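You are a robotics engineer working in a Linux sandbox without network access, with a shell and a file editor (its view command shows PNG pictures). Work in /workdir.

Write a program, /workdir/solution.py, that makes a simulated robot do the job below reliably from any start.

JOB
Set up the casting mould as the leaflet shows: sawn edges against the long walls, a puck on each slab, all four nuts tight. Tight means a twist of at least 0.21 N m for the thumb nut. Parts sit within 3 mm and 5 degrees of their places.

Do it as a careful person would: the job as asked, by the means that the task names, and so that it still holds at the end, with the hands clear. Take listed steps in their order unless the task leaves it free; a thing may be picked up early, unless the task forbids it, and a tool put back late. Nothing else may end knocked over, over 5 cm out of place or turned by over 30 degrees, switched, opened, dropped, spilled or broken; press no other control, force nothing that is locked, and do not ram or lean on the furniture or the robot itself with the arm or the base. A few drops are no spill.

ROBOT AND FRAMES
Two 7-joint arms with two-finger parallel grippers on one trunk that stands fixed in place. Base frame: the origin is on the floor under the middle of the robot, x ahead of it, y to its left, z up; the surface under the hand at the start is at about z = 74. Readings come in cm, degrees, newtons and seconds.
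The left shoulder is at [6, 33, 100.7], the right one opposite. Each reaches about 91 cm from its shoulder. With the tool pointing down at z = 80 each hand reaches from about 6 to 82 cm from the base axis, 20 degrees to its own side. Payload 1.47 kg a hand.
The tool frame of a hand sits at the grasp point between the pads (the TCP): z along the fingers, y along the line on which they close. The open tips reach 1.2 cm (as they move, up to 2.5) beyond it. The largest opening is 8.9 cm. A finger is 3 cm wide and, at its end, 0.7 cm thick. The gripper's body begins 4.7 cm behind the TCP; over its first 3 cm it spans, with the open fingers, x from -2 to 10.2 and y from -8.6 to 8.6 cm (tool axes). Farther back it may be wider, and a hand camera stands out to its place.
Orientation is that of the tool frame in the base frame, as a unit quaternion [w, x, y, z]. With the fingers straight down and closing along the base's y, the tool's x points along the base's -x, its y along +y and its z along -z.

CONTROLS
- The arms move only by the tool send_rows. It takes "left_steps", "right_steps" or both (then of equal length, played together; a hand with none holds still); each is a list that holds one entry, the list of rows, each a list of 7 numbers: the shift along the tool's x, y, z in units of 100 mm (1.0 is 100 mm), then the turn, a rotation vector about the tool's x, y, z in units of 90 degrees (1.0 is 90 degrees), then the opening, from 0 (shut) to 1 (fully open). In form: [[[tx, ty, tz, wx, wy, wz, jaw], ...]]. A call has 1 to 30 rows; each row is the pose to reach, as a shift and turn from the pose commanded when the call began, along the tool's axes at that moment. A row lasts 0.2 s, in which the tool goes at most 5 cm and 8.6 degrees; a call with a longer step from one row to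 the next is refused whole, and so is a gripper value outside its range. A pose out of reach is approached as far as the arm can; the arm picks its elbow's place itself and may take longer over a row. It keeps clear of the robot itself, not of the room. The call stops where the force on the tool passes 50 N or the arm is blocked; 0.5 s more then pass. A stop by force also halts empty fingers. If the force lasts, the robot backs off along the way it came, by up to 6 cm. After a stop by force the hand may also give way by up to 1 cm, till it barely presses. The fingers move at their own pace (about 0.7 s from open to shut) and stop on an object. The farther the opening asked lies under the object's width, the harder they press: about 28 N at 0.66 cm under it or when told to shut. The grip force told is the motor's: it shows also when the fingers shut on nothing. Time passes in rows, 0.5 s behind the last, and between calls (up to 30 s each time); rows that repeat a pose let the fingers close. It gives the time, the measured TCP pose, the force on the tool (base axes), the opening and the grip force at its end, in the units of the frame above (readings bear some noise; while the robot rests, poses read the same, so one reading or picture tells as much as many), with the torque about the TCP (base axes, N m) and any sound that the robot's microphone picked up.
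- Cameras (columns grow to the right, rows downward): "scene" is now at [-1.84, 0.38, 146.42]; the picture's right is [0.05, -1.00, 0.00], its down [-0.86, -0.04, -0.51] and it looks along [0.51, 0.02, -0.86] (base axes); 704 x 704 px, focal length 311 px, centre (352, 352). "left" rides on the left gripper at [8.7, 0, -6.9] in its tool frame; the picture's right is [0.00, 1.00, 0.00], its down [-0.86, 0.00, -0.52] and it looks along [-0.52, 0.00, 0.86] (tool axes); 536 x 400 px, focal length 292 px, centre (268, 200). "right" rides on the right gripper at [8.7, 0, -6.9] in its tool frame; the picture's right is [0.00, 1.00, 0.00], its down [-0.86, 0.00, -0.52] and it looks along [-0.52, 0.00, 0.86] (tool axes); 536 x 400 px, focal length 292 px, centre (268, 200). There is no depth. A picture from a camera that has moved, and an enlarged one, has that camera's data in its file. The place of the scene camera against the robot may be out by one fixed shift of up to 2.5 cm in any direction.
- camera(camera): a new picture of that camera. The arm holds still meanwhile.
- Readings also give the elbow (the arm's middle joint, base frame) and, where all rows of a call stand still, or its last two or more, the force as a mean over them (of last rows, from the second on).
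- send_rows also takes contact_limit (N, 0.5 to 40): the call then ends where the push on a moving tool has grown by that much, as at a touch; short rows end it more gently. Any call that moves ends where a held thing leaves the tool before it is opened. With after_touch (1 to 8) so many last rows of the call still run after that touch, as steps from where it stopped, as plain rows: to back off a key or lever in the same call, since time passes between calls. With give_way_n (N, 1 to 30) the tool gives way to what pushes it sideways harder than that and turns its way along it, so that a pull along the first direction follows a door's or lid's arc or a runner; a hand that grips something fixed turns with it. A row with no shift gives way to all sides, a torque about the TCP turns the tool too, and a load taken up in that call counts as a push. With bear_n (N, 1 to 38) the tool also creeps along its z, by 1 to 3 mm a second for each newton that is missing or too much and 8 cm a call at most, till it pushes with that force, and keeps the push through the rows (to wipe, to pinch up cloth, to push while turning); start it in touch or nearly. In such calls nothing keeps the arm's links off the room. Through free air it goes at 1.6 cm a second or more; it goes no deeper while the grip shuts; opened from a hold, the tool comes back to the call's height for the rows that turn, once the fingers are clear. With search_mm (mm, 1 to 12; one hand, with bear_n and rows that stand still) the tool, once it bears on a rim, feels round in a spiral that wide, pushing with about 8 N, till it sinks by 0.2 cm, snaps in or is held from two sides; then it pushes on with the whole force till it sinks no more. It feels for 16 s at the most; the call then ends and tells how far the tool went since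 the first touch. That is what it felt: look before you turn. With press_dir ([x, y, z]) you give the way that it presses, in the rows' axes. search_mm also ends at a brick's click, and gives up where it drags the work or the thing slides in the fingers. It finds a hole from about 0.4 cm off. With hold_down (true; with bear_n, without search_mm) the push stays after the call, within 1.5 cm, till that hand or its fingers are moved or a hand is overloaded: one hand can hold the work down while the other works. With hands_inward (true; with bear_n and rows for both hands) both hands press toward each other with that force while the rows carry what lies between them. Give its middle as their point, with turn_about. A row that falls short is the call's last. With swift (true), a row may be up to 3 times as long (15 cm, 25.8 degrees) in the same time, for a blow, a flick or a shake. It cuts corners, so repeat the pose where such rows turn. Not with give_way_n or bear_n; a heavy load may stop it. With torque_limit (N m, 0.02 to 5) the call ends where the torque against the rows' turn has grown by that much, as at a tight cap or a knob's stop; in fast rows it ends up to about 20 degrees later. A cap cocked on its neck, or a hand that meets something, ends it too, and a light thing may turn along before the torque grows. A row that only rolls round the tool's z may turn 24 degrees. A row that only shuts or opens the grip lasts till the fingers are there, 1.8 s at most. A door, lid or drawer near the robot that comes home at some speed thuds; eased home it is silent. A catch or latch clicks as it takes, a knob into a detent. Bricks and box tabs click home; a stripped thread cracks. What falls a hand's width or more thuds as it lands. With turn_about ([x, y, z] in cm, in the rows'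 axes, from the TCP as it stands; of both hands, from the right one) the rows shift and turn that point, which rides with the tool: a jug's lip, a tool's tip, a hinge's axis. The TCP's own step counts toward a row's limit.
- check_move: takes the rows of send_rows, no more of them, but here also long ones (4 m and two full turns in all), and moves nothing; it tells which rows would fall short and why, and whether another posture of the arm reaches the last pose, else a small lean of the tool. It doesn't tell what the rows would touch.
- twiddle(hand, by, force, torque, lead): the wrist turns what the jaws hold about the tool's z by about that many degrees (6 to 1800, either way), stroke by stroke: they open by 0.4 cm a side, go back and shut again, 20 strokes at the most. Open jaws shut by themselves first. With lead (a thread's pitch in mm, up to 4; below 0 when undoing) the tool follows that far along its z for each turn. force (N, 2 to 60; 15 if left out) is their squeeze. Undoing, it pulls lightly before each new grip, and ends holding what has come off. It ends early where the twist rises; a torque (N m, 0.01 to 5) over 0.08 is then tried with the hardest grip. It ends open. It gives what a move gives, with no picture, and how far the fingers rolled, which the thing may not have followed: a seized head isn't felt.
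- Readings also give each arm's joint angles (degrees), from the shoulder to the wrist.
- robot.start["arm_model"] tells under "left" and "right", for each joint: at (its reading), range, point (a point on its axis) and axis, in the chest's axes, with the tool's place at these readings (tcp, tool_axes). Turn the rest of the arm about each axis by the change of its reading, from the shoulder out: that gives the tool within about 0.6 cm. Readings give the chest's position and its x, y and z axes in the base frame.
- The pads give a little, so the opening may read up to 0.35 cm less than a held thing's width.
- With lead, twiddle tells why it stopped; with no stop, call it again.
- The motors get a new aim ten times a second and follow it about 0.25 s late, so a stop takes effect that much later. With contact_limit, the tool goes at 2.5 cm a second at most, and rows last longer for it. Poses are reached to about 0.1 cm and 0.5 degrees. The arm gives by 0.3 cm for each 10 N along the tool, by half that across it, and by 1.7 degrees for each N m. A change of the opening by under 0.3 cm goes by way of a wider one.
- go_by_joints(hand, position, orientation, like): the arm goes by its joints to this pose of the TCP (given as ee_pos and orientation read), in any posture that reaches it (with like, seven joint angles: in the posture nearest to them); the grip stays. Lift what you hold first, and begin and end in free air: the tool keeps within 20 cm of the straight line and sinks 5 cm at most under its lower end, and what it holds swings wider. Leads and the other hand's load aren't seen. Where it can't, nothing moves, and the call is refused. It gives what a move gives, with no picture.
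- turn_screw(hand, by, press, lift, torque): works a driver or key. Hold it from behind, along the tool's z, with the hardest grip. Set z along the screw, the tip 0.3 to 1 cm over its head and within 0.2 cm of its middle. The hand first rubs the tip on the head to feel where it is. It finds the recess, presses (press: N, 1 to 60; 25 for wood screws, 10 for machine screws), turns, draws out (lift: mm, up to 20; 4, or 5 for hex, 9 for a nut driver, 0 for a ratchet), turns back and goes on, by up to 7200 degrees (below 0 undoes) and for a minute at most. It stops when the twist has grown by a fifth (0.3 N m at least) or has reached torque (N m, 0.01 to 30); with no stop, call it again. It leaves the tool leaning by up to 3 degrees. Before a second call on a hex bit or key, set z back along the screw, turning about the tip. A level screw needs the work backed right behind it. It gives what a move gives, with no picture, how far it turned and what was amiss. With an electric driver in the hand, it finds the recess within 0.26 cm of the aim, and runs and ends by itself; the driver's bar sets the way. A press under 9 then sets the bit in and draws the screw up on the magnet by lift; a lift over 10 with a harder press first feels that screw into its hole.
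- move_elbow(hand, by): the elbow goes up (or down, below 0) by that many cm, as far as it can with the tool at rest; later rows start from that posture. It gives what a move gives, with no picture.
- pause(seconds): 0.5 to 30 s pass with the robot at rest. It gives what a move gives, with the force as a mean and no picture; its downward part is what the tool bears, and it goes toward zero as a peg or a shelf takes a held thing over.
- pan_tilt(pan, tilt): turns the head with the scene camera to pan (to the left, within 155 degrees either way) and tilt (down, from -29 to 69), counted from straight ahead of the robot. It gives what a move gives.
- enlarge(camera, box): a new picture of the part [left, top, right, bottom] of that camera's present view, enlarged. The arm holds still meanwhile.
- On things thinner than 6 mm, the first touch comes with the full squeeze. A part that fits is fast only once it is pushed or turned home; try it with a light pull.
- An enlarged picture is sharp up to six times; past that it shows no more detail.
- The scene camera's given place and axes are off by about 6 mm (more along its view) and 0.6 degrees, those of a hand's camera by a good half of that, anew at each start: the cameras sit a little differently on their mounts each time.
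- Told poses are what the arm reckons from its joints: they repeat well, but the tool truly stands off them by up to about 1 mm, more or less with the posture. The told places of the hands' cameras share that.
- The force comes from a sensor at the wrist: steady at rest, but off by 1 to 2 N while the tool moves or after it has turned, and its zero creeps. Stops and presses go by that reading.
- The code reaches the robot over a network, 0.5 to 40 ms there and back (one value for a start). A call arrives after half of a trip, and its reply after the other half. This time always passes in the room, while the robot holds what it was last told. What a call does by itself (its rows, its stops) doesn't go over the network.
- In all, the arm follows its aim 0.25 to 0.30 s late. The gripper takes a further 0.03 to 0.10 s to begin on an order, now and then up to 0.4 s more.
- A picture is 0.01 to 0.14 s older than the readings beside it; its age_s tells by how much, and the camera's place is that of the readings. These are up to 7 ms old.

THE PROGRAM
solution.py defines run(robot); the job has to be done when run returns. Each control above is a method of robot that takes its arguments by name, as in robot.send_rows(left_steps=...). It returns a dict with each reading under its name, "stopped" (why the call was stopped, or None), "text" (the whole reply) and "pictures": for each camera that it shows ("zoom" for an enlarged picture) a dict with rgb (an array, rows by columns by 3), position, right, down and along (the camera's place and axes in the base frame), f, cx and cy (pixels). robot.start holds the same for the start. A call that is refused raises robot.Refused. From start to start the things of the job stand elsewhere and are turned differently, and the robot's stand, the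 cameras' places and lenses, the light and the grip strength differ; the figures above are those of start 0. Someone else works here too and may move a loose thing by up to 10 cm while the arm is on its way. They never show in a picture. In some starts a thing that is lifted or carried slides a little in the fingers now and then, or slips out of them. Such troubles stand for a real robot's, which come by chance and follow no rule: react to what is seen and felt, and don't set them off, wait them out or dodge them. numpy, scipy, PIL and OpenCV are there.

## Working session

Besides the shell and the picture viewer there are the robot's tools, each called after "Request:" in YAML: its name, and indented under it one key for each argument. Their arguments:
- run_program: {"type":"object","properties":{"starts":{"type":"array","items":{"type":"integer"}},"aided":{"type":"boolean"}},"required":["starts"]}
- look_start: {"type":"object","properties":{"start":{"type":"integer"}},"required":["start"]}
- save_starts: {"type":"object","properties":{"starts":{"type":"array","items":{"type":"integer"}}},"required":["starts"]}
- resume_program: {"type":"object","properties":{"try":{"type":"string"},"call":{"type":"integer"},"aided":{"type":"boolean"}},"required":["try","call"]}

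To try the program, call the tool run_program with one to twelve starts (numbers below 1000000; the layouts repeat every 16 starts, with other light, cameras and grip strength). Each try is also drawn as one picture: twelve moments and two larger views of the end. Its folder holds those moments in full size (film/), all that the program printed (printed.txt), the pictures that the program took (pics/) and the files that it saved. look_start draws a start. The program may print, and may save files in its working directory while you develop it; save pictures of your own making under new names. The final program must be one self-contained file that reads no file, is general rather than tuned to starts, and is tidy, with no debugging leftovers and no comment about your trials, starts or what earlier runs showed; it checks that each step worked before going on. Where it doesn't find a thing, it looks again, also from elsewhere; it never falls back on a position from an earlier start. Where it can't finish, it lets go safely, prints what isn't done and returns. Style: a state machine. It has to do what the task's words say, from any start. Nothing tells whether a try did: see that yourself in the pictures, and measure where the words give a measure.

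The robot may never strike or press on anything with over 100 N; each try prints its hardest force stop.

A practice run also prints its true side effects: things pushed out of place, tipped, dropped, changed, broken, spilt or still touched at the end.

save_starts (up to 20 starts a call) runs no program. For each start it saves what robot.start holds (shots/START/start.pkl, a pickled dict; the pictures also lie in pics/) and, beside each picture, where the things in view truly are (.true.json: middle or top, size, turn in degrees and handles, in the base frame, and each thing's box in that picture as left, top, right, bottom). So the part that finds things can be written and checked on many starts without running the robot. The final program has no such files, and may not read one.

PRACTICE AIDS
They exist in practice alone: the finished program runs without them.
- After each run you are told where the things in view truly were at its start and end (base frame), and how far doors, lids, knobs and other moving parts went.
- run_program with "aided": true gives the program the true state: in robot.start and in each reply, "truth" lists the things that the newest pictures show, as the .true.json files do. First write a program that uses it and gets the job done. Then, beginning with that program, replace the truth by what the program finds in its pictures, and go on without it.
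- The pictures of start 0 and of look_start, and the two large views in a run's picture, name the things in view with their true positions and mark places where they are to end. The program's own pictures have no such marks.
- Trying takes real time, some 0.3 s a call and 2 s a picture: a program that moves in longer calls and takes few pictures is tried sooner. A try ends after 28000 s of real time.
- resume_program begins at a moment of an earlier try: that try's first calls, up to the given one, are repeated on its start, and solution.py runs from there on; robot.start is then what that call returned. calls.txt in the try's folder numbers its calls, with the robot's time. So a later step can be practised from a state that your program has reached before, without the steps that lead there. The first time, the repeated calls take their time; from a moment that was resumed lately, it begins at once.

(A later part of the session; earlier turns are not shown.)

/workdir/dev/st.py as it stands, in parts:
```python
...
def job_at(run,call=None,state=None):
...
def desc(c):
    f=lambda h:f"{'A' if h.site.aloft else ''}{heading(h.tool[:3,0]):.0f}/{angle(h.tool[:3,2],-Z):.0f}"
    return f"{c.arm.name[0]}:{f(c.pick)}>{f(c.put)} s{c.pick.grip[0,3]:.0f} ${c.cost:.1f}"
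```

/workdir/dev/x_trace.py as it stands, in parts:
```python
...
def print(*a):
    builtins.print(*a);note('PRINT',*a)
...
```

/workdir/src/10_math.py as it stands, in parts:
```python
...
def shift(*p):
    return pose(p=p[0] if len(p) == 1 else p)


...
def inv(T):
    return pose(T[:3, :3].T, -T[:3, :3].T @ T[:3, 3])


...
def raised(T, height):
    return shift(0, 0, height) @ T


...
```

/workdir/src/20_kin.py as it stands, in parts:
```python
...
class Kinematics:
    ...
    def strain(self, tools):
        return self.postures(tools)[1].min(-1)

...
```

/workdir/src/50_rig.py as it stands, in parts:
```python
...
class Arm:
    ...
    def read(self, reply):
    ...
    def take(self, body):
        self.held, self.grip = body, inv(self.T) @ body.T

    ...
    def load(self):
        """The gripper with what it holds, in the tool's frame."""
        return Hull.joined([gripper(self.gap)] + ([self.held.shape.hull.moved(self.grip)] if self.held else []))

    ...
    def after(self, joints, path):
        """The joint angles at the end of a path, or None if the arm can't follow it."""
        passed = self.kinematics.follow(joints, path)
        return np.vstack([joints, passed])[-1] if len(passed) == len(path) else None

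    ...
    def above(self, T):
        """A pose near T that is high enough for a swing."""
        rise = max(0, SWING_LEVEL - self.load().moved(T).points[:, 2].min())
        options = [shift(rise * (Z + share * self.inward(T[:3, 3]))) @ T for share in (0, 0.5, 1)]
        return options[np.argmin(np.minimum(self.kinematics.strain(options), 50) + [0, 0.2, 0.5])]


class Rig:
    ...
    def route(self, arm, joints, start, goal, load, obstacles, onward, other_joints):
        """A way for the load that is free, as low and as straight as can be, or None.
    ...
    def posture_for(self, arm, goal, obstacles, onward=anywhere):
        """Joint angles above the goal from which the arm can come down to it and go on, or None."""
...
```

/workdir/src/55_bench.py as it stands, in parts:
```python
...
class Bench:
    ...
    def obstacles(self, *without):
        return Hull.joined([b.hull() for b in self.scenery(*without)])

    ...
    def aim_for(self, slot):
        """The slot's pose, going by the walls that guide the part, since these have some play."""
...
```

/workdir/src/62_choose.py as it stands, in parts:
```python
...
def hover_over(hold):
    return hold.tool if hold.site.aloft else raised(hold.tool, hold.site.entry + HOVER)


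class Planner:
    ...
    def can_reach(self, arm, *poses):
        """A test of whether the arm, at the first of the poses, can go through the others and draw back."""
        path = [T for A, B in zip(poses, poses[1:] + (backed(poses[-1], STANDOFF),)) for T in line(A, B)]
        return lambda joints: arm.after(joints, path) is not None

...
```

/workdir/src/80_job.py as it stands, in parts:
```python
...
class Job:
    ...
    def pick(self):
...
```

```bash
cd /workdir && cat src/65_eyes.py; cat dev/st.py dev/ed.py dev/x_first.py dev/x_full.py dev/e3.py
```

```text
# ---------------------------------------------------------------------------
# Looking
# ---------------------------------------------------------------------------

# Each: the spot looked at (from the board's origin, on the left), distance, facing and lean.
PLATE_VIEWS = (((0, 3), 27, -55, 55), ((-3, 0), 26, -10, 42))
KIT_VIEWS = (((-8, 43), 32, -5, 31), ((-6, 30), 28, -50, 42), ((-19, 30), 27, -25, 20), ((-18, 10), 27, -10, 31))
ZOOM_STRIPS = ((-25, 25), (15, 62), (-58, -15))


class Eyes:
    def __init__(self, rig, bench):
        self.rig, self.bench = rig, bench
        self.calibrated, self.surveys = False, 0

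    def look_at(self, arm, target, distance, facing, lean):
        """A picture of the target from as near this side and slant as the arm comes with ease, or None."""
        obstacles, other, poses, costs = self.bench.obstacles(), self.rig.other(arm), [], []
        for swerve, dip in itertools.product(range(-70, 71, 10), range(-30, 31, 5)):
            T = tool_pose((0, 0, 0), facing + swerve, lean + dip)
            poses.append(shift(target - apply(T @ HAND_CAMERA, distance * Z)) @ T)
            costs.append(abs(swerve) / 30 + abs(dip) / 10)
        other_hand = Hull.joined([gripper(FULL_GAP).moved(T) for T in (other.T, backed(other.T, STANDOFF), raised(other.T, -6))])
        in_the_way, other_links = Hull.joined([obstacles, other_hand]), other.kinematics.balls(other.joints)
        free = (poses[k] for (k,) in ranked(arm.kinematics.strain(poses) + costs)
                if arm.load().moved(poses[k]).gap(in_the_way, 4) > 3.5
                and gap_between_balls(arm.kinematics.balls(arm.kinematics.joints(poses[k])), other_links) > 6)
        for T in itertools.islice(free, 3):
            if self.rig.posture_for(arm, T, obstacles) is not None:
                self.rig.travel(arm, T, obstacles)
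                return self.rig.snap(arm.camera)
        return None

    def zoom_on(self, body, *ranges):
        return self.rig.zoom(apply(body.T, list(itertools.product(*ranges))))

    def find_mould(self):
        """Finds plate, board and leaflet roughly, with the head's camera."""
        rig, bench = self.rig, self.bench
        for pan, tilt in ((0, 50), (0, 40), (15, 55), (-15, 55)):
            rig.call("pan_tilt", pan=pan, tilt=tilt)
            score, T = spot_plate([rig.snap(rig.head)])
            if score > 0.15:
                plate, board = Body(BASE_PLATE, T), Body(KIT_BOARD, raised(T, BOARD_TOP - PLATE_TOP))
                balance_colours([rig.overview], plate)
                leaflet = find_leaflet(self.zoom_on(board, (10, 32), (-28, 28), (-2, 26)), plate, board)
                if leaflet:
                    bench.plate, bench.board, bench.leaflet = plate, board, leaflet
                    return
        raise Trouble("the base plate and the leaflet were not found")

    def tour(self, kit_views=KIT_VIEWS):
        """Pictures of the whole kit: from the head, and from the hands over the plate and over the parts."""
        rig, board = self.rig, self.bench.board
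        swerve = (0, 20, -20)[self.surveys % 3]
        self.surveys += 1
        zooms = [self.zoom_on(board, (-27, 14), strip, (-1, 4)) for strip in ZOOM_STRIPS]
        of_plate, of_kit = [], []
        for arm in rig.arms:
            for views, wanted in ((of_kit, kit_views), (of_plate, PLATE_VIEWS)):
                for (x, y), distance, facing, lean in wanted:
                    target = apply(board.T, (x, y * arm.side, 1.7))
                    views += filter(None, [self.look_at(arm, target, distance, (facing + swerve) * arm.side, lean)])
            rig.park(arm, self.bench.obstacles())
        return zooms, of_plate, of_kit

    def first_calibration(self, zooms, of_plate, of_kit):
        """Learns how the cameras sit: those of the hands by the plate, then all by the large parts."""
        bench, close_ups = self.bench, of_plate + of_kit
        plate, seen_at = bench.plate, bench.plate.p
        plate.T = spot_plate(of_plate)[1]
        for stages in (ROUGH + FINE[:1], FINE):
            calibrate(of_plate, plate, stages=stages)
        bench.board.T = raised(plate.T, BOARD_TOP - plate.p[2])
        balance_colours(close_ups, plate)
        marks = []
        for shape in (LONG_WALL, *SLABS, BAR):
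            marks += find(close_ups, shape, bench.scenery() + marks, self.kit_area(), KIT[shape])
        calibrate(close_ups, plate, marks, ((0.5, False), (0.3, False), (0.15, False)))
        align_head(zooms, plate.p - seen_at, [plate, *marks])
        calibrate(zooms + close_ups, plate, marks, FINE)
        bench.board.T = raised(plate.T, BOARD_TOP - plate.p[2])
        bench.leaflet = find_leaflet(self.zoom_on(bench.board, (10, 32), (-28, 28), (-2, 26)), plate, bench.board) or bench.leaflet
        self.calibrated = True

    def kit_area(self):
        middle = self.bench.board.p[:2]
        return middle + [-28, -56], middle + [18, 66], PLATE_TOP + (2.5 if self.surveys < 2 else 8)

    def survey(self):
        """Finds all parts anew."""
        bench = self.bench
        zooms, of_plate, of_kit = self.tour()
        views = zooms + of_plate + of_kit
        if not self.calibrated:
            self.first_calibration(zooms, of_plate, of_kit)
        fallen = self.look_into_next_slot(views)
        doubted = [(slot, slot.body, slot.done) for slot in self.check_mould(zooms[:1] + of_plate)]
        for slot, _, _ in doubted:
            slot.body, slot.done = None, False
        bench.parts = [b for b in bench.parts if b in bench.assembly() + fallen]
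        for shape in filter(bench.missing, KIT):
            bench.parts += find(views, shape, bench.scenery(), self.kit_area(), bench.missing(shape))
        bench.adopt()
        for slot, body, done in doubted:
            if not slot.body and bench.missing(slot.shape):
                slot.body, slot.done = body, done
                bench.parts.append(body)
        for body in bench.loose_parts():
            bench.settle(body)
        self.clear_up_doubts(views)

    def look_into_next_slot(self, views):
        """A part that was lost on the way may have fallen into its place, or nearly. Returns what is found there."""
        bench = self.bench
        bench.parts = [b for b in bench.parts if b in bench.assembly() or not bench.is_over_plate(b.p)]
        tried = [identify(views, slot.shape, bench.pose_of(slot), bench.scenery())
                 for slot in [s for s in bench.slots if not s.body][:1]]
        fallen = [body for body in tried if body.score > SURE - 0.15 and has_room(body, bench.scenery())]
        bench.parts += fallen
        bench.adopt()
        return fallen

    def clear_up_doubts(self, views):
        """Looks closely at parts that fitted poorly, and at the likeliest places of those that are missing."""
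        rig, bench = self.rig, self.bench
        guesses = (Body(shape, place) for shape in filter(bench.missing, KIT)
                   for place in likely_places(views, shape, bench.scenery(), self.kit_area(), bench.missing(shape) + 1)
                   if bench.missing(shape))
        for body in itertools.chain([b for b in bench.loose_parts() if b.score < 0.68], guesses):
            arm = rig.left if body.p[1] > 0 else rig.right
            bench.parts = [b for b in bench.parts if b is not body] + [body]
            rig.park(rig.other(arm), bench.obstacles())
            if not self.inspect(arm, body):
                bench.parts.remove(body)

    def register(self, views):
        """Corrects the poses of views so that they agree on where the mould is."""
        for view in views:
            view.jitter = 3 * view.camera.jitter
        if views:
            fit(views, [], self.bench.scenery(), ((0.35, False),) + FINE, self.bench.assembly())

    def follow_mould(self, views, point=None):
        """Measures again where the plate stands with all that is on it. Tells whether the views showed it."""
        bench, bodies = self.bench, self.bench.assembly()
        spread = [0.5, 0.5, 0.001, 0.001, 0.001, 2] if point is None else [0.3, 0.3, 0.001, 0.001, 0.001, 1]
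        frame, before = shift(bench.plate.p if point is None else point), [body.T for body in bodies]
        if track(views, bodies, spread, frame, bench.scenery(), 0.65) < LIKELY - 0.1:
            for body, T in zip(bodies, before):
                body.T = T
            return False
        for slot in bench.slots:
            if slot.body and slot.shape in (LONG_WALL, BAR):
                slot.body.T = between(slot.body.T, bench.pose_of(slot), 0.3)
        play = [Freedom(body, [0.05, 0.05, 0.001, 0.001, 0.001, 0.3]) for body in bodies[1:]]
        fit(views, [Freedom(bodies, spread, frame)] + play, bench.scenery(), FINE, jitter=False)
        return True

    def check_mould(self, views):
        """Measures the mould from all round. Returns the slots whose parts aren't seen in them."""
        bench, doubted = self.bench, []
        if not self.follow_mould(views):
            change = spot_plate(views)[1] @ inv(bench.plate.T)
            for motion in (change, inv(change)):
                for body in bench.assembly():
                    body.T = motion @ body.T
                if self.follow_mould(views):
                    break
            else:
                raise Trouble("the mould was not found")
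        self.register(views)
        for slot in bench.slots:
            if slot.body and agreement(views, [slot.body], bench.scenery())[1] > 1:
                seen = Body(slot.shape, slot.body.T)
                spread = [0.4, 0.4, 0.2, 2, 2, 0.01 if slot.shape.round else 2]
                score = track(views, [seen], spread, shift(seen.p), bench.scenery(slot.body), 0.65)
                if score < 0.5 or not bench.has_entered(slot, seen):
                    doubted.append(slot)
                elif not bench.is_home(slot, seen) or not slot.done:
                    bench.enter(slot, seen)
        return doubted

    def confirm(self, view, body):
        """Measures a part that should lie about where it is known to. Returns the agreement."""
        flat = apart(levelled(body.T), body.T)[1] < 0.5
        upright = flat and abs(body.T[2, 2]) > 0.5
        spread = [0.6, 0.6, 0.02, 0.1, 0.1, 0.01 if body.shape.round and upright else 5] if flat else [0.4, 0.4, 0.1, 3, 3, 5]
        score = track([view], [body], spread, shift(body.p), self.bench.scenery(), leaps=body.lengthwise())
        overturned = Body(body.shape, body.T @ turn(X, 180))
        if body.shape is LONG_WALL and agreement([view], [overturned], self.bench.scenery(body))[0] > score + 0.03:
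            body.T = overturned.T
        return score

    def inspect(self, arm, body):
        """Looks closely, from three sides, for a part near where it was. Tells whether it was found."""
        bench, towards = self.bench, heading(-arm.inward(body.p))
        distance = 19 + body.shape.half[0] / 2
        views = [self.look_at(arm, body.p, distance, towards + swerve, lean) for swerve, lean in ((-50, 55), (0, 15), (50, 55))]
        reach = body.shape.half[0] + 12
        found = find(list(filter(None, views)), body.shape, bench.scenery(body),
                     (body.p[:2] - reach, body.p[:2] + reach, max(body.p[2], PLATE_TOP) + 4), 1)
        if found:
            body.T, body.score = found[0].T, found[0].score
            bench.settle(body)
        return bool(found)

    def measure_grip(self, views, body):
        """Measures how a part sits in the hands that hold it. Returns the agreement."""
        arms = self.rig.holders(body)
        if len(arms) == 2:
            spread, frame = [0.4, 0.2, 0.3, 1, 5, 2], shift(body.p)
        else:
            askew = 3 if body.shape in SLABS else 0.01 if body.shape.round else 0.5
            spread = [0.5, 0.05, 0.5, 0.7, 8, askew] if len(views) > 1 else [0.3, 0.05, 0.1, 0.5, 1.5, askew]
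            frame = arms[0].T @ shift(0, 0, 1.5)
        score = track(views, [body], spread, frame, self.bench.scenery(), leaps=body.lengthwise())
        for arm in arms:
            arm.take(body)
        return score

    def sits_as_planned(self, arm):
        """Whether a part that has just been gripped was still where it had been seen."""
        body, planned = arm.held, arm.held.T
        if body.shape.round:
            return True
        fits = self.measure_grip([self.rig.snap(arm.camera)], body) > LIKELY and apart(body.T, planned)[0] < 0.9
        body.T = planned
        arm.take(body)
        return fits

    def line_up(self, body, point, careful):
        """Measures a held part against the mould near a point.

        In doubt the free hand looks on from the side, except at a puck, which is as dark as the pads.
        """
        rig, before = self.rig, body.T
        arms = rig.holders(body)
        views = [rig.snap(arm.camera) for arm in arms]
        if not self.follow_mould(views, point):
            raise Trouble("the mould is not where it was")
        if len(arms) == 1:
            if not careful and self.measure_grip(views, body) > 0.75 and body.moved_since(before) < 0.25:
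                return
            body.T, watcher = before, rig.other(arms[0])
            arms[0].take(body)
            if body.shape is PUCK:
                return
            facing = 45 if body.shape is LONG_WALL or body.shape in SLABS else 75
            views += filter(None, [self.look_at(watcher, body.p - Z, 24, -facing * watcher.side, 75)])
        self.register(views[2 - len(arms):])
        if self.measure_grip(views, body) < LIKELY:
            raise Trouble(f"the {body.shape.name} is not seen in the hand as it should be")
_nm=__name__;__name__='x';exec(open('/workdir/dev/fits.py').read());__name__=_nm
class FakeRobot: start=pickle.load(open('/workdir/shots/0/start.pkl','rb'))
def job_at(run,call=None,state=None):
    d=[d for d in records(run,'states') if (call is None or d['call']==call) and state in (None,d['state'])][0]
    FakeRobot.start.update(d['start']);j=Job(FakeRobot);b=j.bench
    b.plate,b.board,b.leaflet=[Body(s,T) for s,T in zip((BASE_PLATE,KIT_BOARD,LEAFLET),d['fixed'])]
    b.parts=[Body(BYNAME[n],T) for n,T,_ in d['parts']];g=lambda i:None if i is None else b.parts[i]
    for s,(i,dn) in zip(b.slots,d['slots']): s.body,s.done=g(i),dn
    j.slot=None if d['slot'] is None else b.slots[d['slot']];j.body=g(d['body'])
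    for a in j.rig.arms: a.T=a.rest;a.joints=a.kinematics.joints(a.rest)
    return j
def desc(c):
    f=lambda h:f"{'A' if h.site.aloft else ''}{heading(h.tool[:3,0]):.0f}/{angle(h.tool[:3,2],-Z):.0f}"
    return f"{c.arm.name[0]}:{f(c.pick)}>{f(c.put)} s{c.pick.grip[0,3]:.0f} ${c.cost:.1f}"
def sub(name,*pairs):
    import glob
    p,=glob.glob(f'/workdir/src/{name}*.py') if name[0].isdigit() else [f'/workdir/dev/{name}'];s=open(p).read()
    for a,b in zip(pairs[::2],pairs[1::2]):
        assert s.count(a)==1,(name,s.count(a),a[:70]);s=s.replace(a,b)
    open(p,'w').write(s)
def cut(name,a,b,new=''):
    import glob
    p,=glob.glob(f'/workdir/src/{name}*.py');s=open(p).read();i=s.index(a);k=s.index(b,i) if b else len(s)
    open(p,'w').write(s[:i]+new+s[k:])
_step2=Job.step
def _limited(self,state):
    if state.__name__=='put_back' and sum(self.troubles.values())>=LIMIT[0] or time.time()-_t0>LIMIT[1]: return None
    return _step2(self,state)
Job.step=_limited
LIMIT=(3,2400)
LIMIT=(7,8000)
def truth(j,cam,words):
    r=j.rig.call('camera',camera=cam)
    return [(t['name'][:6],t['centre'],t['yaw'],t['tilt']) for t in r['truth'] if any(w in t['name'] for w in words) and abs(t['centre'][0]-j.bench.plate.p[0])<9 and abs(t['centre'][1]-j.bench.plate.p[1])<15] if isinstance(r['truth'],list) else r['truth']
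def experiment(j):
    rig,bench,h=j.rig,j.bench,j.hands
    slot=j.slot;body=slot.body;arm=rig.right
    way=(bench.pose_of(slot)[:3,3]-body.p)*[1,0,0]
    T = shift(body.p[0]+0.3,body.p[1], 78.9) @ turn(Z, 30) @ grip_pose(0, 15, 0.5, 0)
    rig.set_jaw(arm, 0)
    rig.travel(arm, raised(T,2.5), bench.obstacles())
    h.feel(arm, raised(T, -0.6), 3, 0.12)
    note('T',T[:3,3])
    down=(arm.T[:3,:3].T@-Z).tolist()
    for d,kw in ((way*0.5,{}),(way*0.5+[0.3,0,0],dict(contact_limit=5)),(np.array([0.4,0,0]),{})):
        try: rig.play({arm:[arm.T]*2+settled(line(arm.T,shift(d)@arm.T,0.2))},bear_n=4,press_dir=down,**kw)
        except Trouble as e: note(e)
        note('T',truth(j,'scene',('slab','long')))
    rig.move(arm,raised(arm.T,1),0.3)
    note('T',truth(j,'scene',('slab','long')))
    h.withdraw(arm)
    note('T',truth(j,'right',('slab','long')))
```

```bash
cd /workdir && export OMP_NUM_THREADS=1 OPENBLAS_NUM_THREADS=1; ls runs 2>/dev/null | tail -3; ls; cat dev/sm dev/tr; dev/sm 019_start48 | head -30
```

```text
019_start59
019_start60
019_start61
all.png
bak
dev
m.png
m2.png
pics
runs
shots
solution.py
src
start0
#!/usr/bin/env python3
# sm RUN [from_call [to_call]] : one line per plan
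import sys,re,glob
a=sys.argv[1:];lo=int(a[1]) if len(a)>1 else 0;hi=int(a[2]) if len(a)>2 else 1e9
ab=lambda s:''.join(w[0] for w in s.split()[:-1])+s.split()[-1][:4] if s.strip() else ''
for f in sorted(glob.glob(f'/workdir/runs/{a[0]}/trace.txt')):
  out='== '+f.split('/')[-2]
  for l in open(f):
    m=re.match(r'#(\d+) (\d+)s (.*)',l)
    if not m: continue
    n,t,r=m.groups()
    if not lo<=int(n)<=hi: continue
    if r.startswith('STATE'):
        st,slot,plan=re.match(r'STATE (\w+) (.*?) ?wall \d+ cpu \d+ ?(.*)',r).groups()
        if st=='approach': out+=f'\n#{n} {t}s {ab(slot)} {plan}'
        elif st in('push_home','tighten','survey','seek','drag_free','review','put_back'): out+=f' [{st[:4]}#{n}]'
        elif st in('hand_over','set_down','fit_in_with_both_hands'): out+=f' [{st[-4:]}]'
    elif r.startswith('  track'):
        nm,v,s,d=re.match(r'  track (.*?) \d+ v \[(.*?)\] (\S+) d \[(.*)\]',r).groups();d=[float(x) for x in d.split()];mv=sum(x*x for x in d[:3])**.5
        out+=' '+('m' if nm.startswith('base') else '')+s[2:]+('w' if ',' in v else '')+(f'({mv:.1f})' if mv>.25 else '')+(f'v{v.split(",")[0]}' if float(s)<.7 else '')
    elif r.startswith('PRINT'): out+=f'\n  !!#{n} '+r[15:80]
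  print(out)
#!/bin/bash
# tr RUN from to
awk -v a=$2 -v b=$3 '{n=substr($1,2)+0; if(n>=a&&n<=b)print}' /workdir/runs/$1/trace.txt | sed -E "s/ z \[[^]]*\]//; s/\{'contact_limit': ([0-9.]*)\}/L\1/; s/ +/ /g; s/\[ /[/g; s/-0\. /0 /g; s/ 0\. / 0 /g" | { if [ -z "$4" ]; then sed -E 's/ q \[[^]]*\]//'; else cat; fi; } | cut -c1-${W:-170}
== 019_start48 [surv#7] m95w
#53 90s flwall l:0/0>-90/0 s0 $0.2 87 94 m93 94 m01(0.7)v21
  !!#74 the mould is not where it was [put_#74] 91
  !!#84 something is under the long wall [surv#91] m13wv23 m16w(0.5)v23 m13wv23
  !!#135 the mould was not found [put_#135] [surv#135] m09wv38 m91w
#243 468s flwall l:0/16>-160/15 s0 $0.6 83 87 [down]
  !!#256 a move fell short [put_#256]
  !!#258 the long wall does not come up [surv#265] m93w
#345 696s flwall l:20/9>20/0 s0 $0.3 76(0.3) 88 [down]
  !!#357 a move fell short [put_#357]
  !!#359 the long wall does not come up
  !!#363  far long wall, near long wall, left short wall, middle short wal
```

```bash
cd /workdir && W=200 dev/tr 019_start48 56 76; W=200 dev/tr 019_start48 250 259 q
```

```text
#56 116s > view 18 left
#56 116s track long wall 1 v [18] 0.87 d [0.05 -0.03 -0.01 0.01 0.01 -0.01]
#56 116s STATE pick far long wall wall 196 cpu 24
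#57 118s > l 6r p [45.43 31.79 82.52] f [-0.2 -0.3 -0.3] t [0.06 -0.05 0.01] gap 4.4 0.0
#58 121s > l 12r L4.0 p [45.51 31.85 78.94] f [0.2 -0.2 -0.1] t [0.03 0.03 -0.01] gap 4.4 0.1
#59 122s > l 2r p [45.51 31.85 78.95] f [0.1 -0.1 0.1] t [-0.01 0.04 0.01] gap 2.4 28.2
#60 122s > view 19 left
#60 122s track long wall 1 v [19] 0.94 d [-0.05 0.01 -0.02 0 0.07 0.05]
#61 123s > l 3r L15 p [45.49 31.88 80.45] f [-0.2 0.2 -2.3] t [-0.03 -0.03 -0.01] gap 2.4 28.4
#61 123s STATE deliver far long wall wall 211 cpu 24
#61 123s STATE fit_in far long wall wall 211 cpu 24
#62 129s > l 24r p [55.93 -2.92 87.21] f [-0.1 -0.1 -1.9] t [0.01 -0.01 -0.01] gap 2.4 27.9
#63 129s > view 20 left
#63 129s track base plate 1 v [20] 0.93 d [0.05 0 0. 0 0. -0.13]
#63 129s track long wall 1 v [20] 0.94 d [-0.04 0 -0.04 0.04 0.15 -0.01]
#64 131s > l 9r L5 p [58.41 -3. 86.5 ] f [0. 0.4 -1.8] t [-0.06 0.01 0 ] gap 2.4 28.1
#65 132s > l 4r p [58.44 -3.03 86.45] f [0.2 0.3 -1.9] t [-0.05 0.04 0 ] gap 2.4 28.1
#66 136s > l 16r L2.5 p [58.44 -2.94 85.32] f [0. 0 -2.] t [0. 0 0.01] gap 2.4 27.7
#67 138s > l 15r L6 p [58.46 -2.97 83.97] f [-0.5 -0.2 -2.2] t [0.02 -0.03 -0.02] gap 2.4 28.5 stopped in row 8 (left hand): the force on the tool changed by as much as was asked; the commanded pose n
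#68 140s > l 11r L6 p [58.46 -2.97 83.77] f [0.4 0.1 -2.1] t [-0.02 0.06 -0.01] gap 2.4 27.5 stopped in row 4 (left hand): the force on the tool changed by as much as was asked; the commanded pose now
#69 141s > l 10r L6 p [58.46 -3.02 83.71] f [-0.5 -0.5 -1.7] t [0.06 -0.04 -0.03] gap 2.4 27.7 stopped in row 3 (left hand): the force on the tool changed by as much as was asked; the commanded pose n
#70 142s > l 10r L6 p [58.46 -3. 83.67] f [0.2 0 -2.4] t [0.01 0.04 0.01] gap 2.4 28.1 stopped in row 3 (left hand): the force on the tool changed by as much as was asked; the commanded pose now lies 
#71 145s > l 10r L6 p [58.44 -2.97 81.7 ] f [0.1 0.5 -2.1] t [-0.25 0.06 -0.02] gap 2.4 28.0 stopped in row 10 (left hand): the force on the tool changed by as much as was asked; the commanded pose no
#72 147s > l 10r L15 p [58.42 -3.01 86.72] f [-0.1 -0.3 -11.2] t [0.06 -0.66 0 ] gap 2.4 28.5
#73 150s > l 6r p [55.95 -2.97 87.22] f [-0.1 0 -11.2] t [-0.01 -0.65 -0.01] gap 2.4 27.8
#74 150s > view 21 left
#74 150s track base plate 1 v [21] 0.01 d [0.59 0.29 0 0 0 0.08]
#74 150s PRINT Trouble: the mould is not where it was
#74 150s STATE put_back far long wall wall 278 cpu 25
#76 152s > l 1r L15 p [55.92 -2.95 87.73] f [0. -0.4 -11.7] t [0.07 -0.65 0 ] gap 2.4 27.4
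#250 488s > l 6r p [44.63 33.65 84.9 ] f [-0.2 0 0.4] t [0.01 -0.02 0 ] gap 4.36 0.1 q [40 -15 -46 154 0 25 -7]
#251 491s > l 12r L4.0 p [45.27 33.02 81.39] f [0.1 0.3 -0.1] t [-0.05 0.01 -0.01] gap 4.36 0.1 q [51 -5 -54 154 18 18 -20]
#252 492s > l 2r p [45.26 33. 81.38] f [0.5 0.3 -0.3] t [-0.05 -0.01 0 ] gap 2.4 28.0 q [51 -5 -54 154 18 18 -20]
#253 492s > view 69 left
#253 492s track long wall 1 v [69] 0.87 d [0.1 -0.01 -0.11 -0.01 1.39 -0.13]
#254 494s > l 3r L15 p [45.26 33.06 82.8 ] f [-0.1 1.3 -2.4] t [0.05 0.01 0.01] gap 2.4 27.6 q [46 -9 -50 154 9 20 -13]
#254 494s STATE deliver far long wall wall 842 cpu 74
#254 494s STATE set_down far long wall wall 842 cpu 74
#255 500s > l 30r p [44.99 29.89 82.15] f [-0.7 -1.8 7.5] t [-0.25 -0.13 0.21] gap 2.4 28.0 q [108 -30 -104 130 -26 59 -138]
#256 502s > l 3r p [45.15 29.77 81.95] f [-2.1 -2.6 20.9] t [-0.24 0.29 0.23] gap 2.4 27.9 q [110 -31 -106 130 -27 59 -137]
#256 502s PRINT Trouble: a move fell short
#256 502s STATE put_back far long wall wall 880 cpu 74
#258 506s > l 11r L15 p [44.9 30.04 86.4 ] f [0.6 -0.3 -11.4] t [-0.55 -0.22 -0.02] gap 2.4 28.2 q [101 -27 -95 129 -22 64 -140]
#258 506s PRINT Trouble: the long wall does not come up
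#258 506s STATE let_go far long wall wall 896 cpu 74
#259 510s > l 30r L3 p [44.84 30.02 82.21] f [0. 0.2 -9.5] t [-0.57 -0.27 -0.01] gap 2.4 27.8 q [108 -30 -104 130 -26 59 -137] stopped in row 16 (left hand): the force on the tool changed by as much a
```

```bash
cd /workdir && grep -h "contact_limit': 15" runs/019_*/trace.txt | sed -E 's/.* f \[([^]]*)\].*/\1/' | awk '{print int($3-0.5)}' | sort -n | uniq -c | tr '\n' ';'; echo; grep -h "hands_inward" runs/019_start49/trace.txt | head -40 | sed -E "s/ z \[[^]]*\]//; s/\{[^}]*\}//; s/ +/ /g; s/ q \[[^]]*\]//" | cut -c1-110 | sed -n '1,4p;25,32p'; dev/sm 019_start56 150 300; W=220 dev/tr 019_start56 216 226 q
```

```text
      1 -12;      3 -11;      3 -3;     45 -2;     63 -1;     79 0;
#81 167s > l 6r p [70.23 23.57 80.38] f [ 0.2 11.3 0.2] t [0.06 0. 0.05] gap 0.0 14.4
#81 167s > r 6r p [70.36 -9.5 80.39] f [ -0.4 -10.9 1.2] t [-0.05 -0.01 -0.03] gap 0.0 17.3
#82 170s > l 12r p [70.21 23.54 86.96] f [-0.1 12. -1. ] t [0.1 0. 0.05] gap 0.0 14.9
#82 170s > r 12r p [70.36 -9.52 86.85] f [ 0.2 -12.2 -1. ] t [-0.09 0.04 -0.03] gap 0.0 17.9
#95 184s > l 1r p [82.49 23.55 85.5 ] f [-0.4 11.9 -1. ] t [0.09 0.02 0.06] gap 0.0 15.0
#95 184s > r 1r p [82.54 -9.52 85.62] f [ 0.3 -12. -0.9] t [-0.08 0. -0.01] gap 0.0 17.9
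#96 185s > l 1r p [82.5 23.58 85.54] f [ 0.1 12.1 -0.9] t [0.09 0.03 0.03] gap 0.0 14.8
#96 185s > r 1r p [82.44 -9.49 85.5 ] f [ 0. -12.2 -0.6] t [-0.13 0.05 -0.03] gap 0.0 17.9
#97 186s > l 1r p [82.47 23.54 85.36] f [-0.5 12.1 -1.4] t [ 0.04 -0.1 0.06] gap 0.0 15.0
#97 186s > r 1r p [82.49 -9.53 85.49] f [ 0.3 -11.9 -0.8] t [-0.12 0.09 -0.02] gap 0.0 18.6
#98 186s > l 1r p [82.52 23.59 85.39] f [-0.1 11.7 -0.9] t [ 0.1 -0.01 0.06] gap 0.0 15.0
#98 186s > r 1r p [82.5 -9.51 85.36] f [ -0.1 -11.9 -1. ] t [-0.1 0.02 -0.03] gap 0.0 18.2
== 019_start56 m84w 98w
#196 319s nlwall l:1/0>90/0 s0 $0.8 97 [seek#205]
#216 366s nlwall l:1/0>90/0 s3 $1.4 98 92
  !!#225 no free way for the left hand [put_#225] 92 [surv#239] m88w 97w
#286 477s nlwall l:1/0>90/0 s3 $1.8 96 93
  !!#294 no free way for the left hand [put_#294] 92
#216 366s > view 46 left
#216 366s STATE choose near long wall wall 591 cpu 46
#216 366s STATE approach near long wall wall 591 cpu 46 l:1/0>90/0 s3 $1.4
#217 368s > l 4r p [65.19 33.83 92.09] f [0.8 0.4 1.1] t [-0.12 0.17 0.04] gap 8.83 0.1 q [2 20 14 112 -76 58 122]
#218 372s > l go_by_joints {'hand': 'left'} p [69.25 47.28 91.25] f [0.3 0.2 0.2] t [-0.04 0.04 -0.01] gap 8.83 0.0 q [-31 42 29 70 -20 72 -2]
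#219 373s > l 6r p [71.87 47.8 85.94] f [0.4 0.5 -0.1] t [-0.08 0.06 -0.01] gap 8.83 0.1 q [-28 51 26 63 -21 70 -2]
#220 373s > view 47 left
#220 373s track long wall 1 v [47] 0.98 d [0.01 -0.02 -0.02 0.01 -0.11 -0.02]
#220 373s STATE pick near long wall wall 599 cpu 47
#221 375s > l 6r p [71.82 47.78 82.49] f [0.3 0.4 0 ] t [-0.06 0.05 0.01] gap 4.35 0.1 q [-28 52 25 66 -22 66 -1]
#222 378s > l 12r L4.0 p [71.88 47.8 78.98] f [-0.1 -0.1 -0.2] t [0.01 -0.01 0 ] gap 4.35 0.1 q [-27 55 24 67 -22 62 -1]
#223 380s > l 2r p [71.85 47.77 78.91] f [0.2 -0.2 -0.1] t [0.02 0.05 0.01] gap 2.4 27.7 q [-27 55 24 68 -22 62 -1]
#224 380s > view 48 left
#224 380s track long wall 1 v [48] 0.92 d [0.02 0 -0.01 -0.03 0.23 0.06]
#225 381s > l 3r L15 p [71.89 47.78 80.46] f [0.2 0.1 -2.3] t [-0.03 0.09 -0.01] gap 2.4 27.6 q [-28 54 24 67 -22 63 -1]
#225 381s STATE deliver near long wall wall 612 cpu 47
#225 381s STATE fit_in near long wall wall 612 cpu 47
#225 381s PRINT Trouble: no free way for the left hand
#225 381s STATE put_back near long wall wall 613 cpu 48
```

```bash
cd /workdir/dev && export OMP_NUM_THREADS=1 OPENBLAS_NUM_THREADS=1; cat ../src/20_kin.py; cat > t51.py <<'E'
exec(open('st.py').read())
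j=job_at('019_start56',216,'approach');rig,bench=j.rig,j.bench
body,plan,target=j.planner.plan(j.slot);c=plan[0];print(desc(c));arm=c.arm
arm.T=raised(c.pick.tool,1.5);arm.joints=arm.after(np.array([-28,54,24,67,-22,63,-1.]),[arm.T]);arm.gap=2.4
body.T=raised(c.pick.pose,1.5);arm.take(body)
slot=j.slot;T=bench.aim_for(slot)@inv(c.put.site.origin)@c.put.pose
for dx,dz in ((0,0),(0,.4),(2.5,.4),(-2.5,.4)):
    goal=shift(dx,0,dz)@hover_over(c.put)
    on=j.planner.can_reach(arm,goal,c.put.tool)
    for o in (on,anywhere):
        r=rig.route(arm,arm.joints,arm.T,goal,arm.load(),bench.obstacles(body),o,rig.right.rest_joints)
        print(dx,dz,r and (len(r),np.round(max(U[2,3] for U in r),1),np.round(arm.after(arm.joints,r))))
    print(' posture',rig.posture_for(arm,goal,bench.obstacles(body),on), np.round(goal[:3,3],1),arm.kinematics.strain([goal,arm.above(goal)]))
E
python3 t51.py
```

```text
# ---------------------------------------------------------------------------
# Arm kinematics
# ---------------------------------------------------------------------------

UPPER_ARM = np.array([5.25, 0.0, 29.3])
FOREARM = np.array([-7.75, 0.0, 34.25])
WRIST_TO_TCP = np.array([-7.6, 0.0, 24.68])
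LINK_BEFORE = np.array([0 * X, 0 * X, 0 * X, UPPER_ARM, FOREARM, 0 * X, WRIST_TO_TCP])
HALF_TURN = np.diag([-1.0, -1.0, 1.0])
STRAIGHT_ELBOW = 22.9
NECK, NECK_CLEARANCE = np.array([-3.0, 0.0]), 16.0


def about(axis, radians):
    """Stack of rotation matrices about the coordinate axis with that index."""
    i, j = (axis + 1) % 3, (axis + 2) % 3
    R = np.zeros(np.shape(radians) + (3, 3))
    R[..., axis, axis] = 1
    R[..., i, i] = R[..., j, j] = np.cos(radians)
    R[..., j, i] = np.sin(radians)
    R[..., i, j] = -R[..., j, i]
    return R


class Kinematics:
    SWIVELS = np.radians([-25, -10, 5, 20, 35, 50, 65, 80])

    def __init__(self, model, chest):
        self.shoulder = np.array(chest) + model["point"][0]
        self.side = np.sign(self.shoulder[1])
        self.sense = np.sign(model["axis"][0][2])
        self.low, self.high = np.array(model["range"]).T

    def forward(self, joints):
        """A point on each joint's axis, these axes, and the tool's pose."""
        q = np.radians(joints)
        rolls, bends = about(2, self.sense * q), about(1, q)
        R, p, points, axes = np.eye(3), self.shoulder, np.zeros((7, 3)), np.zeros((7, 3))
        for k in range(7):
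            p = p + R @ LINK_BEFORE[k]
            points[k], axes[k] = p, R[:, 1] if k % 2 else self.sense * R[:, 2]
            R = R @ (bends[k] if k % 2 else rolls[k])
        return points, axes, pose(R @ HALF_TURN, p)

    def follow(self, joints, path):
        """The joint angles with which the arm takes the poses one by one, as far as it gets."""
        q, passed = np.array(joints, float), []
        for goal in path:
            before = q
            for _ in range(6):
                points, axes, T = self.forward(q)
                miss = np.r_[(goal[:3, 3] - T[:3, 3]) / 50, cv2.Rodrigues(goal[:3, :3] @ T[:3, :3].T)[0][:, 0]]
                if np.abs(miss).max() < 1e-3:
                    break
                J = np.c_[np.cross(axes, T[:3, 3] - points) / 50, axes]
                q = q + np.degrees(J @ np.linalg.solve(J.T @ J + 1e-4 * np.eye(6), miss))
            worse = self.room(q) < min(4, self.room(before)) or q[3] < min(STRAIGHT_ELBOW + 14, before[3])
            worse |= np.linalg.norm(points[3, :2] - NECK) < NECK_CLEARANCE - 1
            if worse or np.abs(miss).max() > 2e-3 or np.abs(q - before).max() > 40:
                break
            passed.append(q)
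        return np.array(passed).reshape(-1, 7)

    def room(self, joints):
        """Degrees left to the nearest joint limit."""
        return np.minimum(joints - self.low, self.high - joints).min(-1)

    def links(self, joints):
        """Both ends and the radius of each link down to the gripper."""
        points, _, T = self.forward(joints)
        elbow, wrist, top, flange = *points[3:5], *apply(T, [[0, 0, -25], [0, 0, -15]])
        return [(self.shoulder, elbow, 7.0), (elbow, wrist, 7.0), (wrist, top, 5.5), (top, flange, 4.5)]

    def balls(self, joints):
        """Middles and radii of balls that cover the links."""
        return np.vstack([np.c_[np.linspace(a, b, 7), np.full(7, r)] for a, b, r in self.links(joints)])

    def postures(self, tools):
        """Joint angles (poses x swivels x 7) that reach the poses, and their strain (inf: no way)."""
        tools = np.asarray(tools).reshape(-1, 1, 4, 4)
        z = tools[..., :3, 2]
        top = tools[..., :3, 3] - WRIST_TO_TCP[2] * z - self.shoulder
        a, b = np.linalg.norm(UPPER_ARM), np.linalg.norm(FOREARM)
        bend_a, bend_b = np.arcsin(UPPER_ARM[0] / a), -np.arcsin(FOREARM[0] / b)
        swivel = self.SWIVELS[None, :, None]
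        fore = unit(top) + 0 * swivel
        for _ in range(9):
            offset = unit(fore - z * np.sum(fore * z, -1, keepdims=True))
            wrist = top + WRIST_TO_TCP[0] * offset
            span = np.linalg.norm(wrist, axis=-1, keepdims=True)
            line = wrist / span
            left = unit(np.cross(Z, line))
            out = np.cos(swivel) * np.cross(line, left) + np.sin(swivel) * self.side * left
            at_wrist = np.arccos(np.clip((b * b + span ** 2 - a * a) / (2 * b * span), -1, 1)) + bend_b
            fore = np.cos(at_wrist) * line - np.sin(at_wrist) * out
        settled = np.sum(offset * unit(fore - z * np.sum(fore * z, -1, keepdims=True)), -1) > 0.9995
        at_shoulder = np.arccos(np.clip((a * a + span ** 2 - b * b) / (2 * a * span), -1, 1)) + bend_a
        upper = np.cos(at_shoulder) * line + np.sin(at_shoulder) * out
        hinge = np.cross(out, line)
        R3 = np.stack([np.cross(hinge, upper), hinge, upper], -1)
        R4 = np.stack([np.cross(hinge, fore), hinge, fore], -1)
        q1, q2, q3 = self.euler(R3)
        q5, q6, q7 = self.euler(np.swapaxes(R4, -1, -2) @ tools[..., :3, :3] @ HALF_TURN)
        behind = np.abs(q1) + np.abs(q3) > 200
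        q1, q3 = (np.where(behind, q - 180 * np.sign(q), q) for q in (q1, q3))
        q = np.stack([q1, np.where(behind, -q2, q2), q3, np.degrees(at_shoulder + at_wrist)[..., 0], q5, q6, q7], -1)
        room = np.minimum(q - self.low, self.high - q).min(-1)
        slack = a + b - span[..., 0]
        settled &= np.linalg.norm((self.shoulder + R3 @ UPPER_ARM)[..., :2] - NECK, axis=-1) > NECK_CLEARANCE
        strain = (0.6 * (self.SWIVELS - 0.4) ** 2 + np.clip(1 - room / 35, 0, 1) ** 2 * 3
                  + np.clip(1 - slack / 5, 0, 1) ** 2 * 4 + np.clip(1 - q6 / 40, 0, 1) ** 2 * 4
                  + (q5 / 120) ** 4)
        return q, np.where(settled & (room > 6) & (slack > 0.6) & (q6 > 12) & (span[..., 0] > 20), strain, np.inf)

    def euler(self, R):
        return (self.sense * np.degrees(np.arctan2(R[..., 1, 2], R[..., 0, 2])),
                np.degrees(np.arccos(np.clip(R[..., 2, 2], -1, 1))),
                self.sense * np.degrees(np.arctan2(R[..., 2, 1], -R[..., 2, 0])))

    def strain(self, tools):
        return self.postures(tools)[1].min(-1)

    def joints(self, tool):
        q, strain = self.postures(tool)
        return q[0, strain[0].argmin()]


def gap_between_balls(a, b):
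    return (np.linalg.norm(a[:, None, :3] - b[None, :, :3], axis=2) - a[:, None, 3] - b[None, :, 3]).min()
l:1/0>90/0 s3 $1.4
0 0 (22, np.float64(87.9), array([ 17.,  53.,  14.,  56., -12.,  73., 120.]))
0 0 (22, np.float64(87.9), array([ 17.,  53.,  14.,  56., -12.,  73., 120.]))
 posture [  7.461  42.876  28.755  64.934 -19.658  76.708 124.123] [68.6  4.4 86.9] [0.918 0.084]
0 0.4 (22, np.float64(87.9), array([ 17.,  52.,  14.,  55., -12.,  73., 120.]))
0 0.4 (22, np.float64(87.9), array([ 17.,  52.,  14.,  55., -12.,  73., 120.]))
 posture [  7.859  43.381  28.47   63.988 -19.634  77.058 123.998] [68.6  4.4 87.3] [0.971 0.133]
2.5 0.4 None
2.5 0.4 None
 posture None [71.1  4.4 87.3] [  inf 0.003]
-2.5 0.4 (22, np.float64(87.9), array([ 16.,  46.,  15.,  67., -12.,  68., 121.]))
-2.5 0.4 (22, np.float64(87.9), array([ 16.,  46.,  15.,  67., -12.,  68., 121.]))
 posture [  4.206  38.165  31.875  73.714 -19.896  73.545 126.175] [66.1  4.4 87.3] [0.016 0.002]
```

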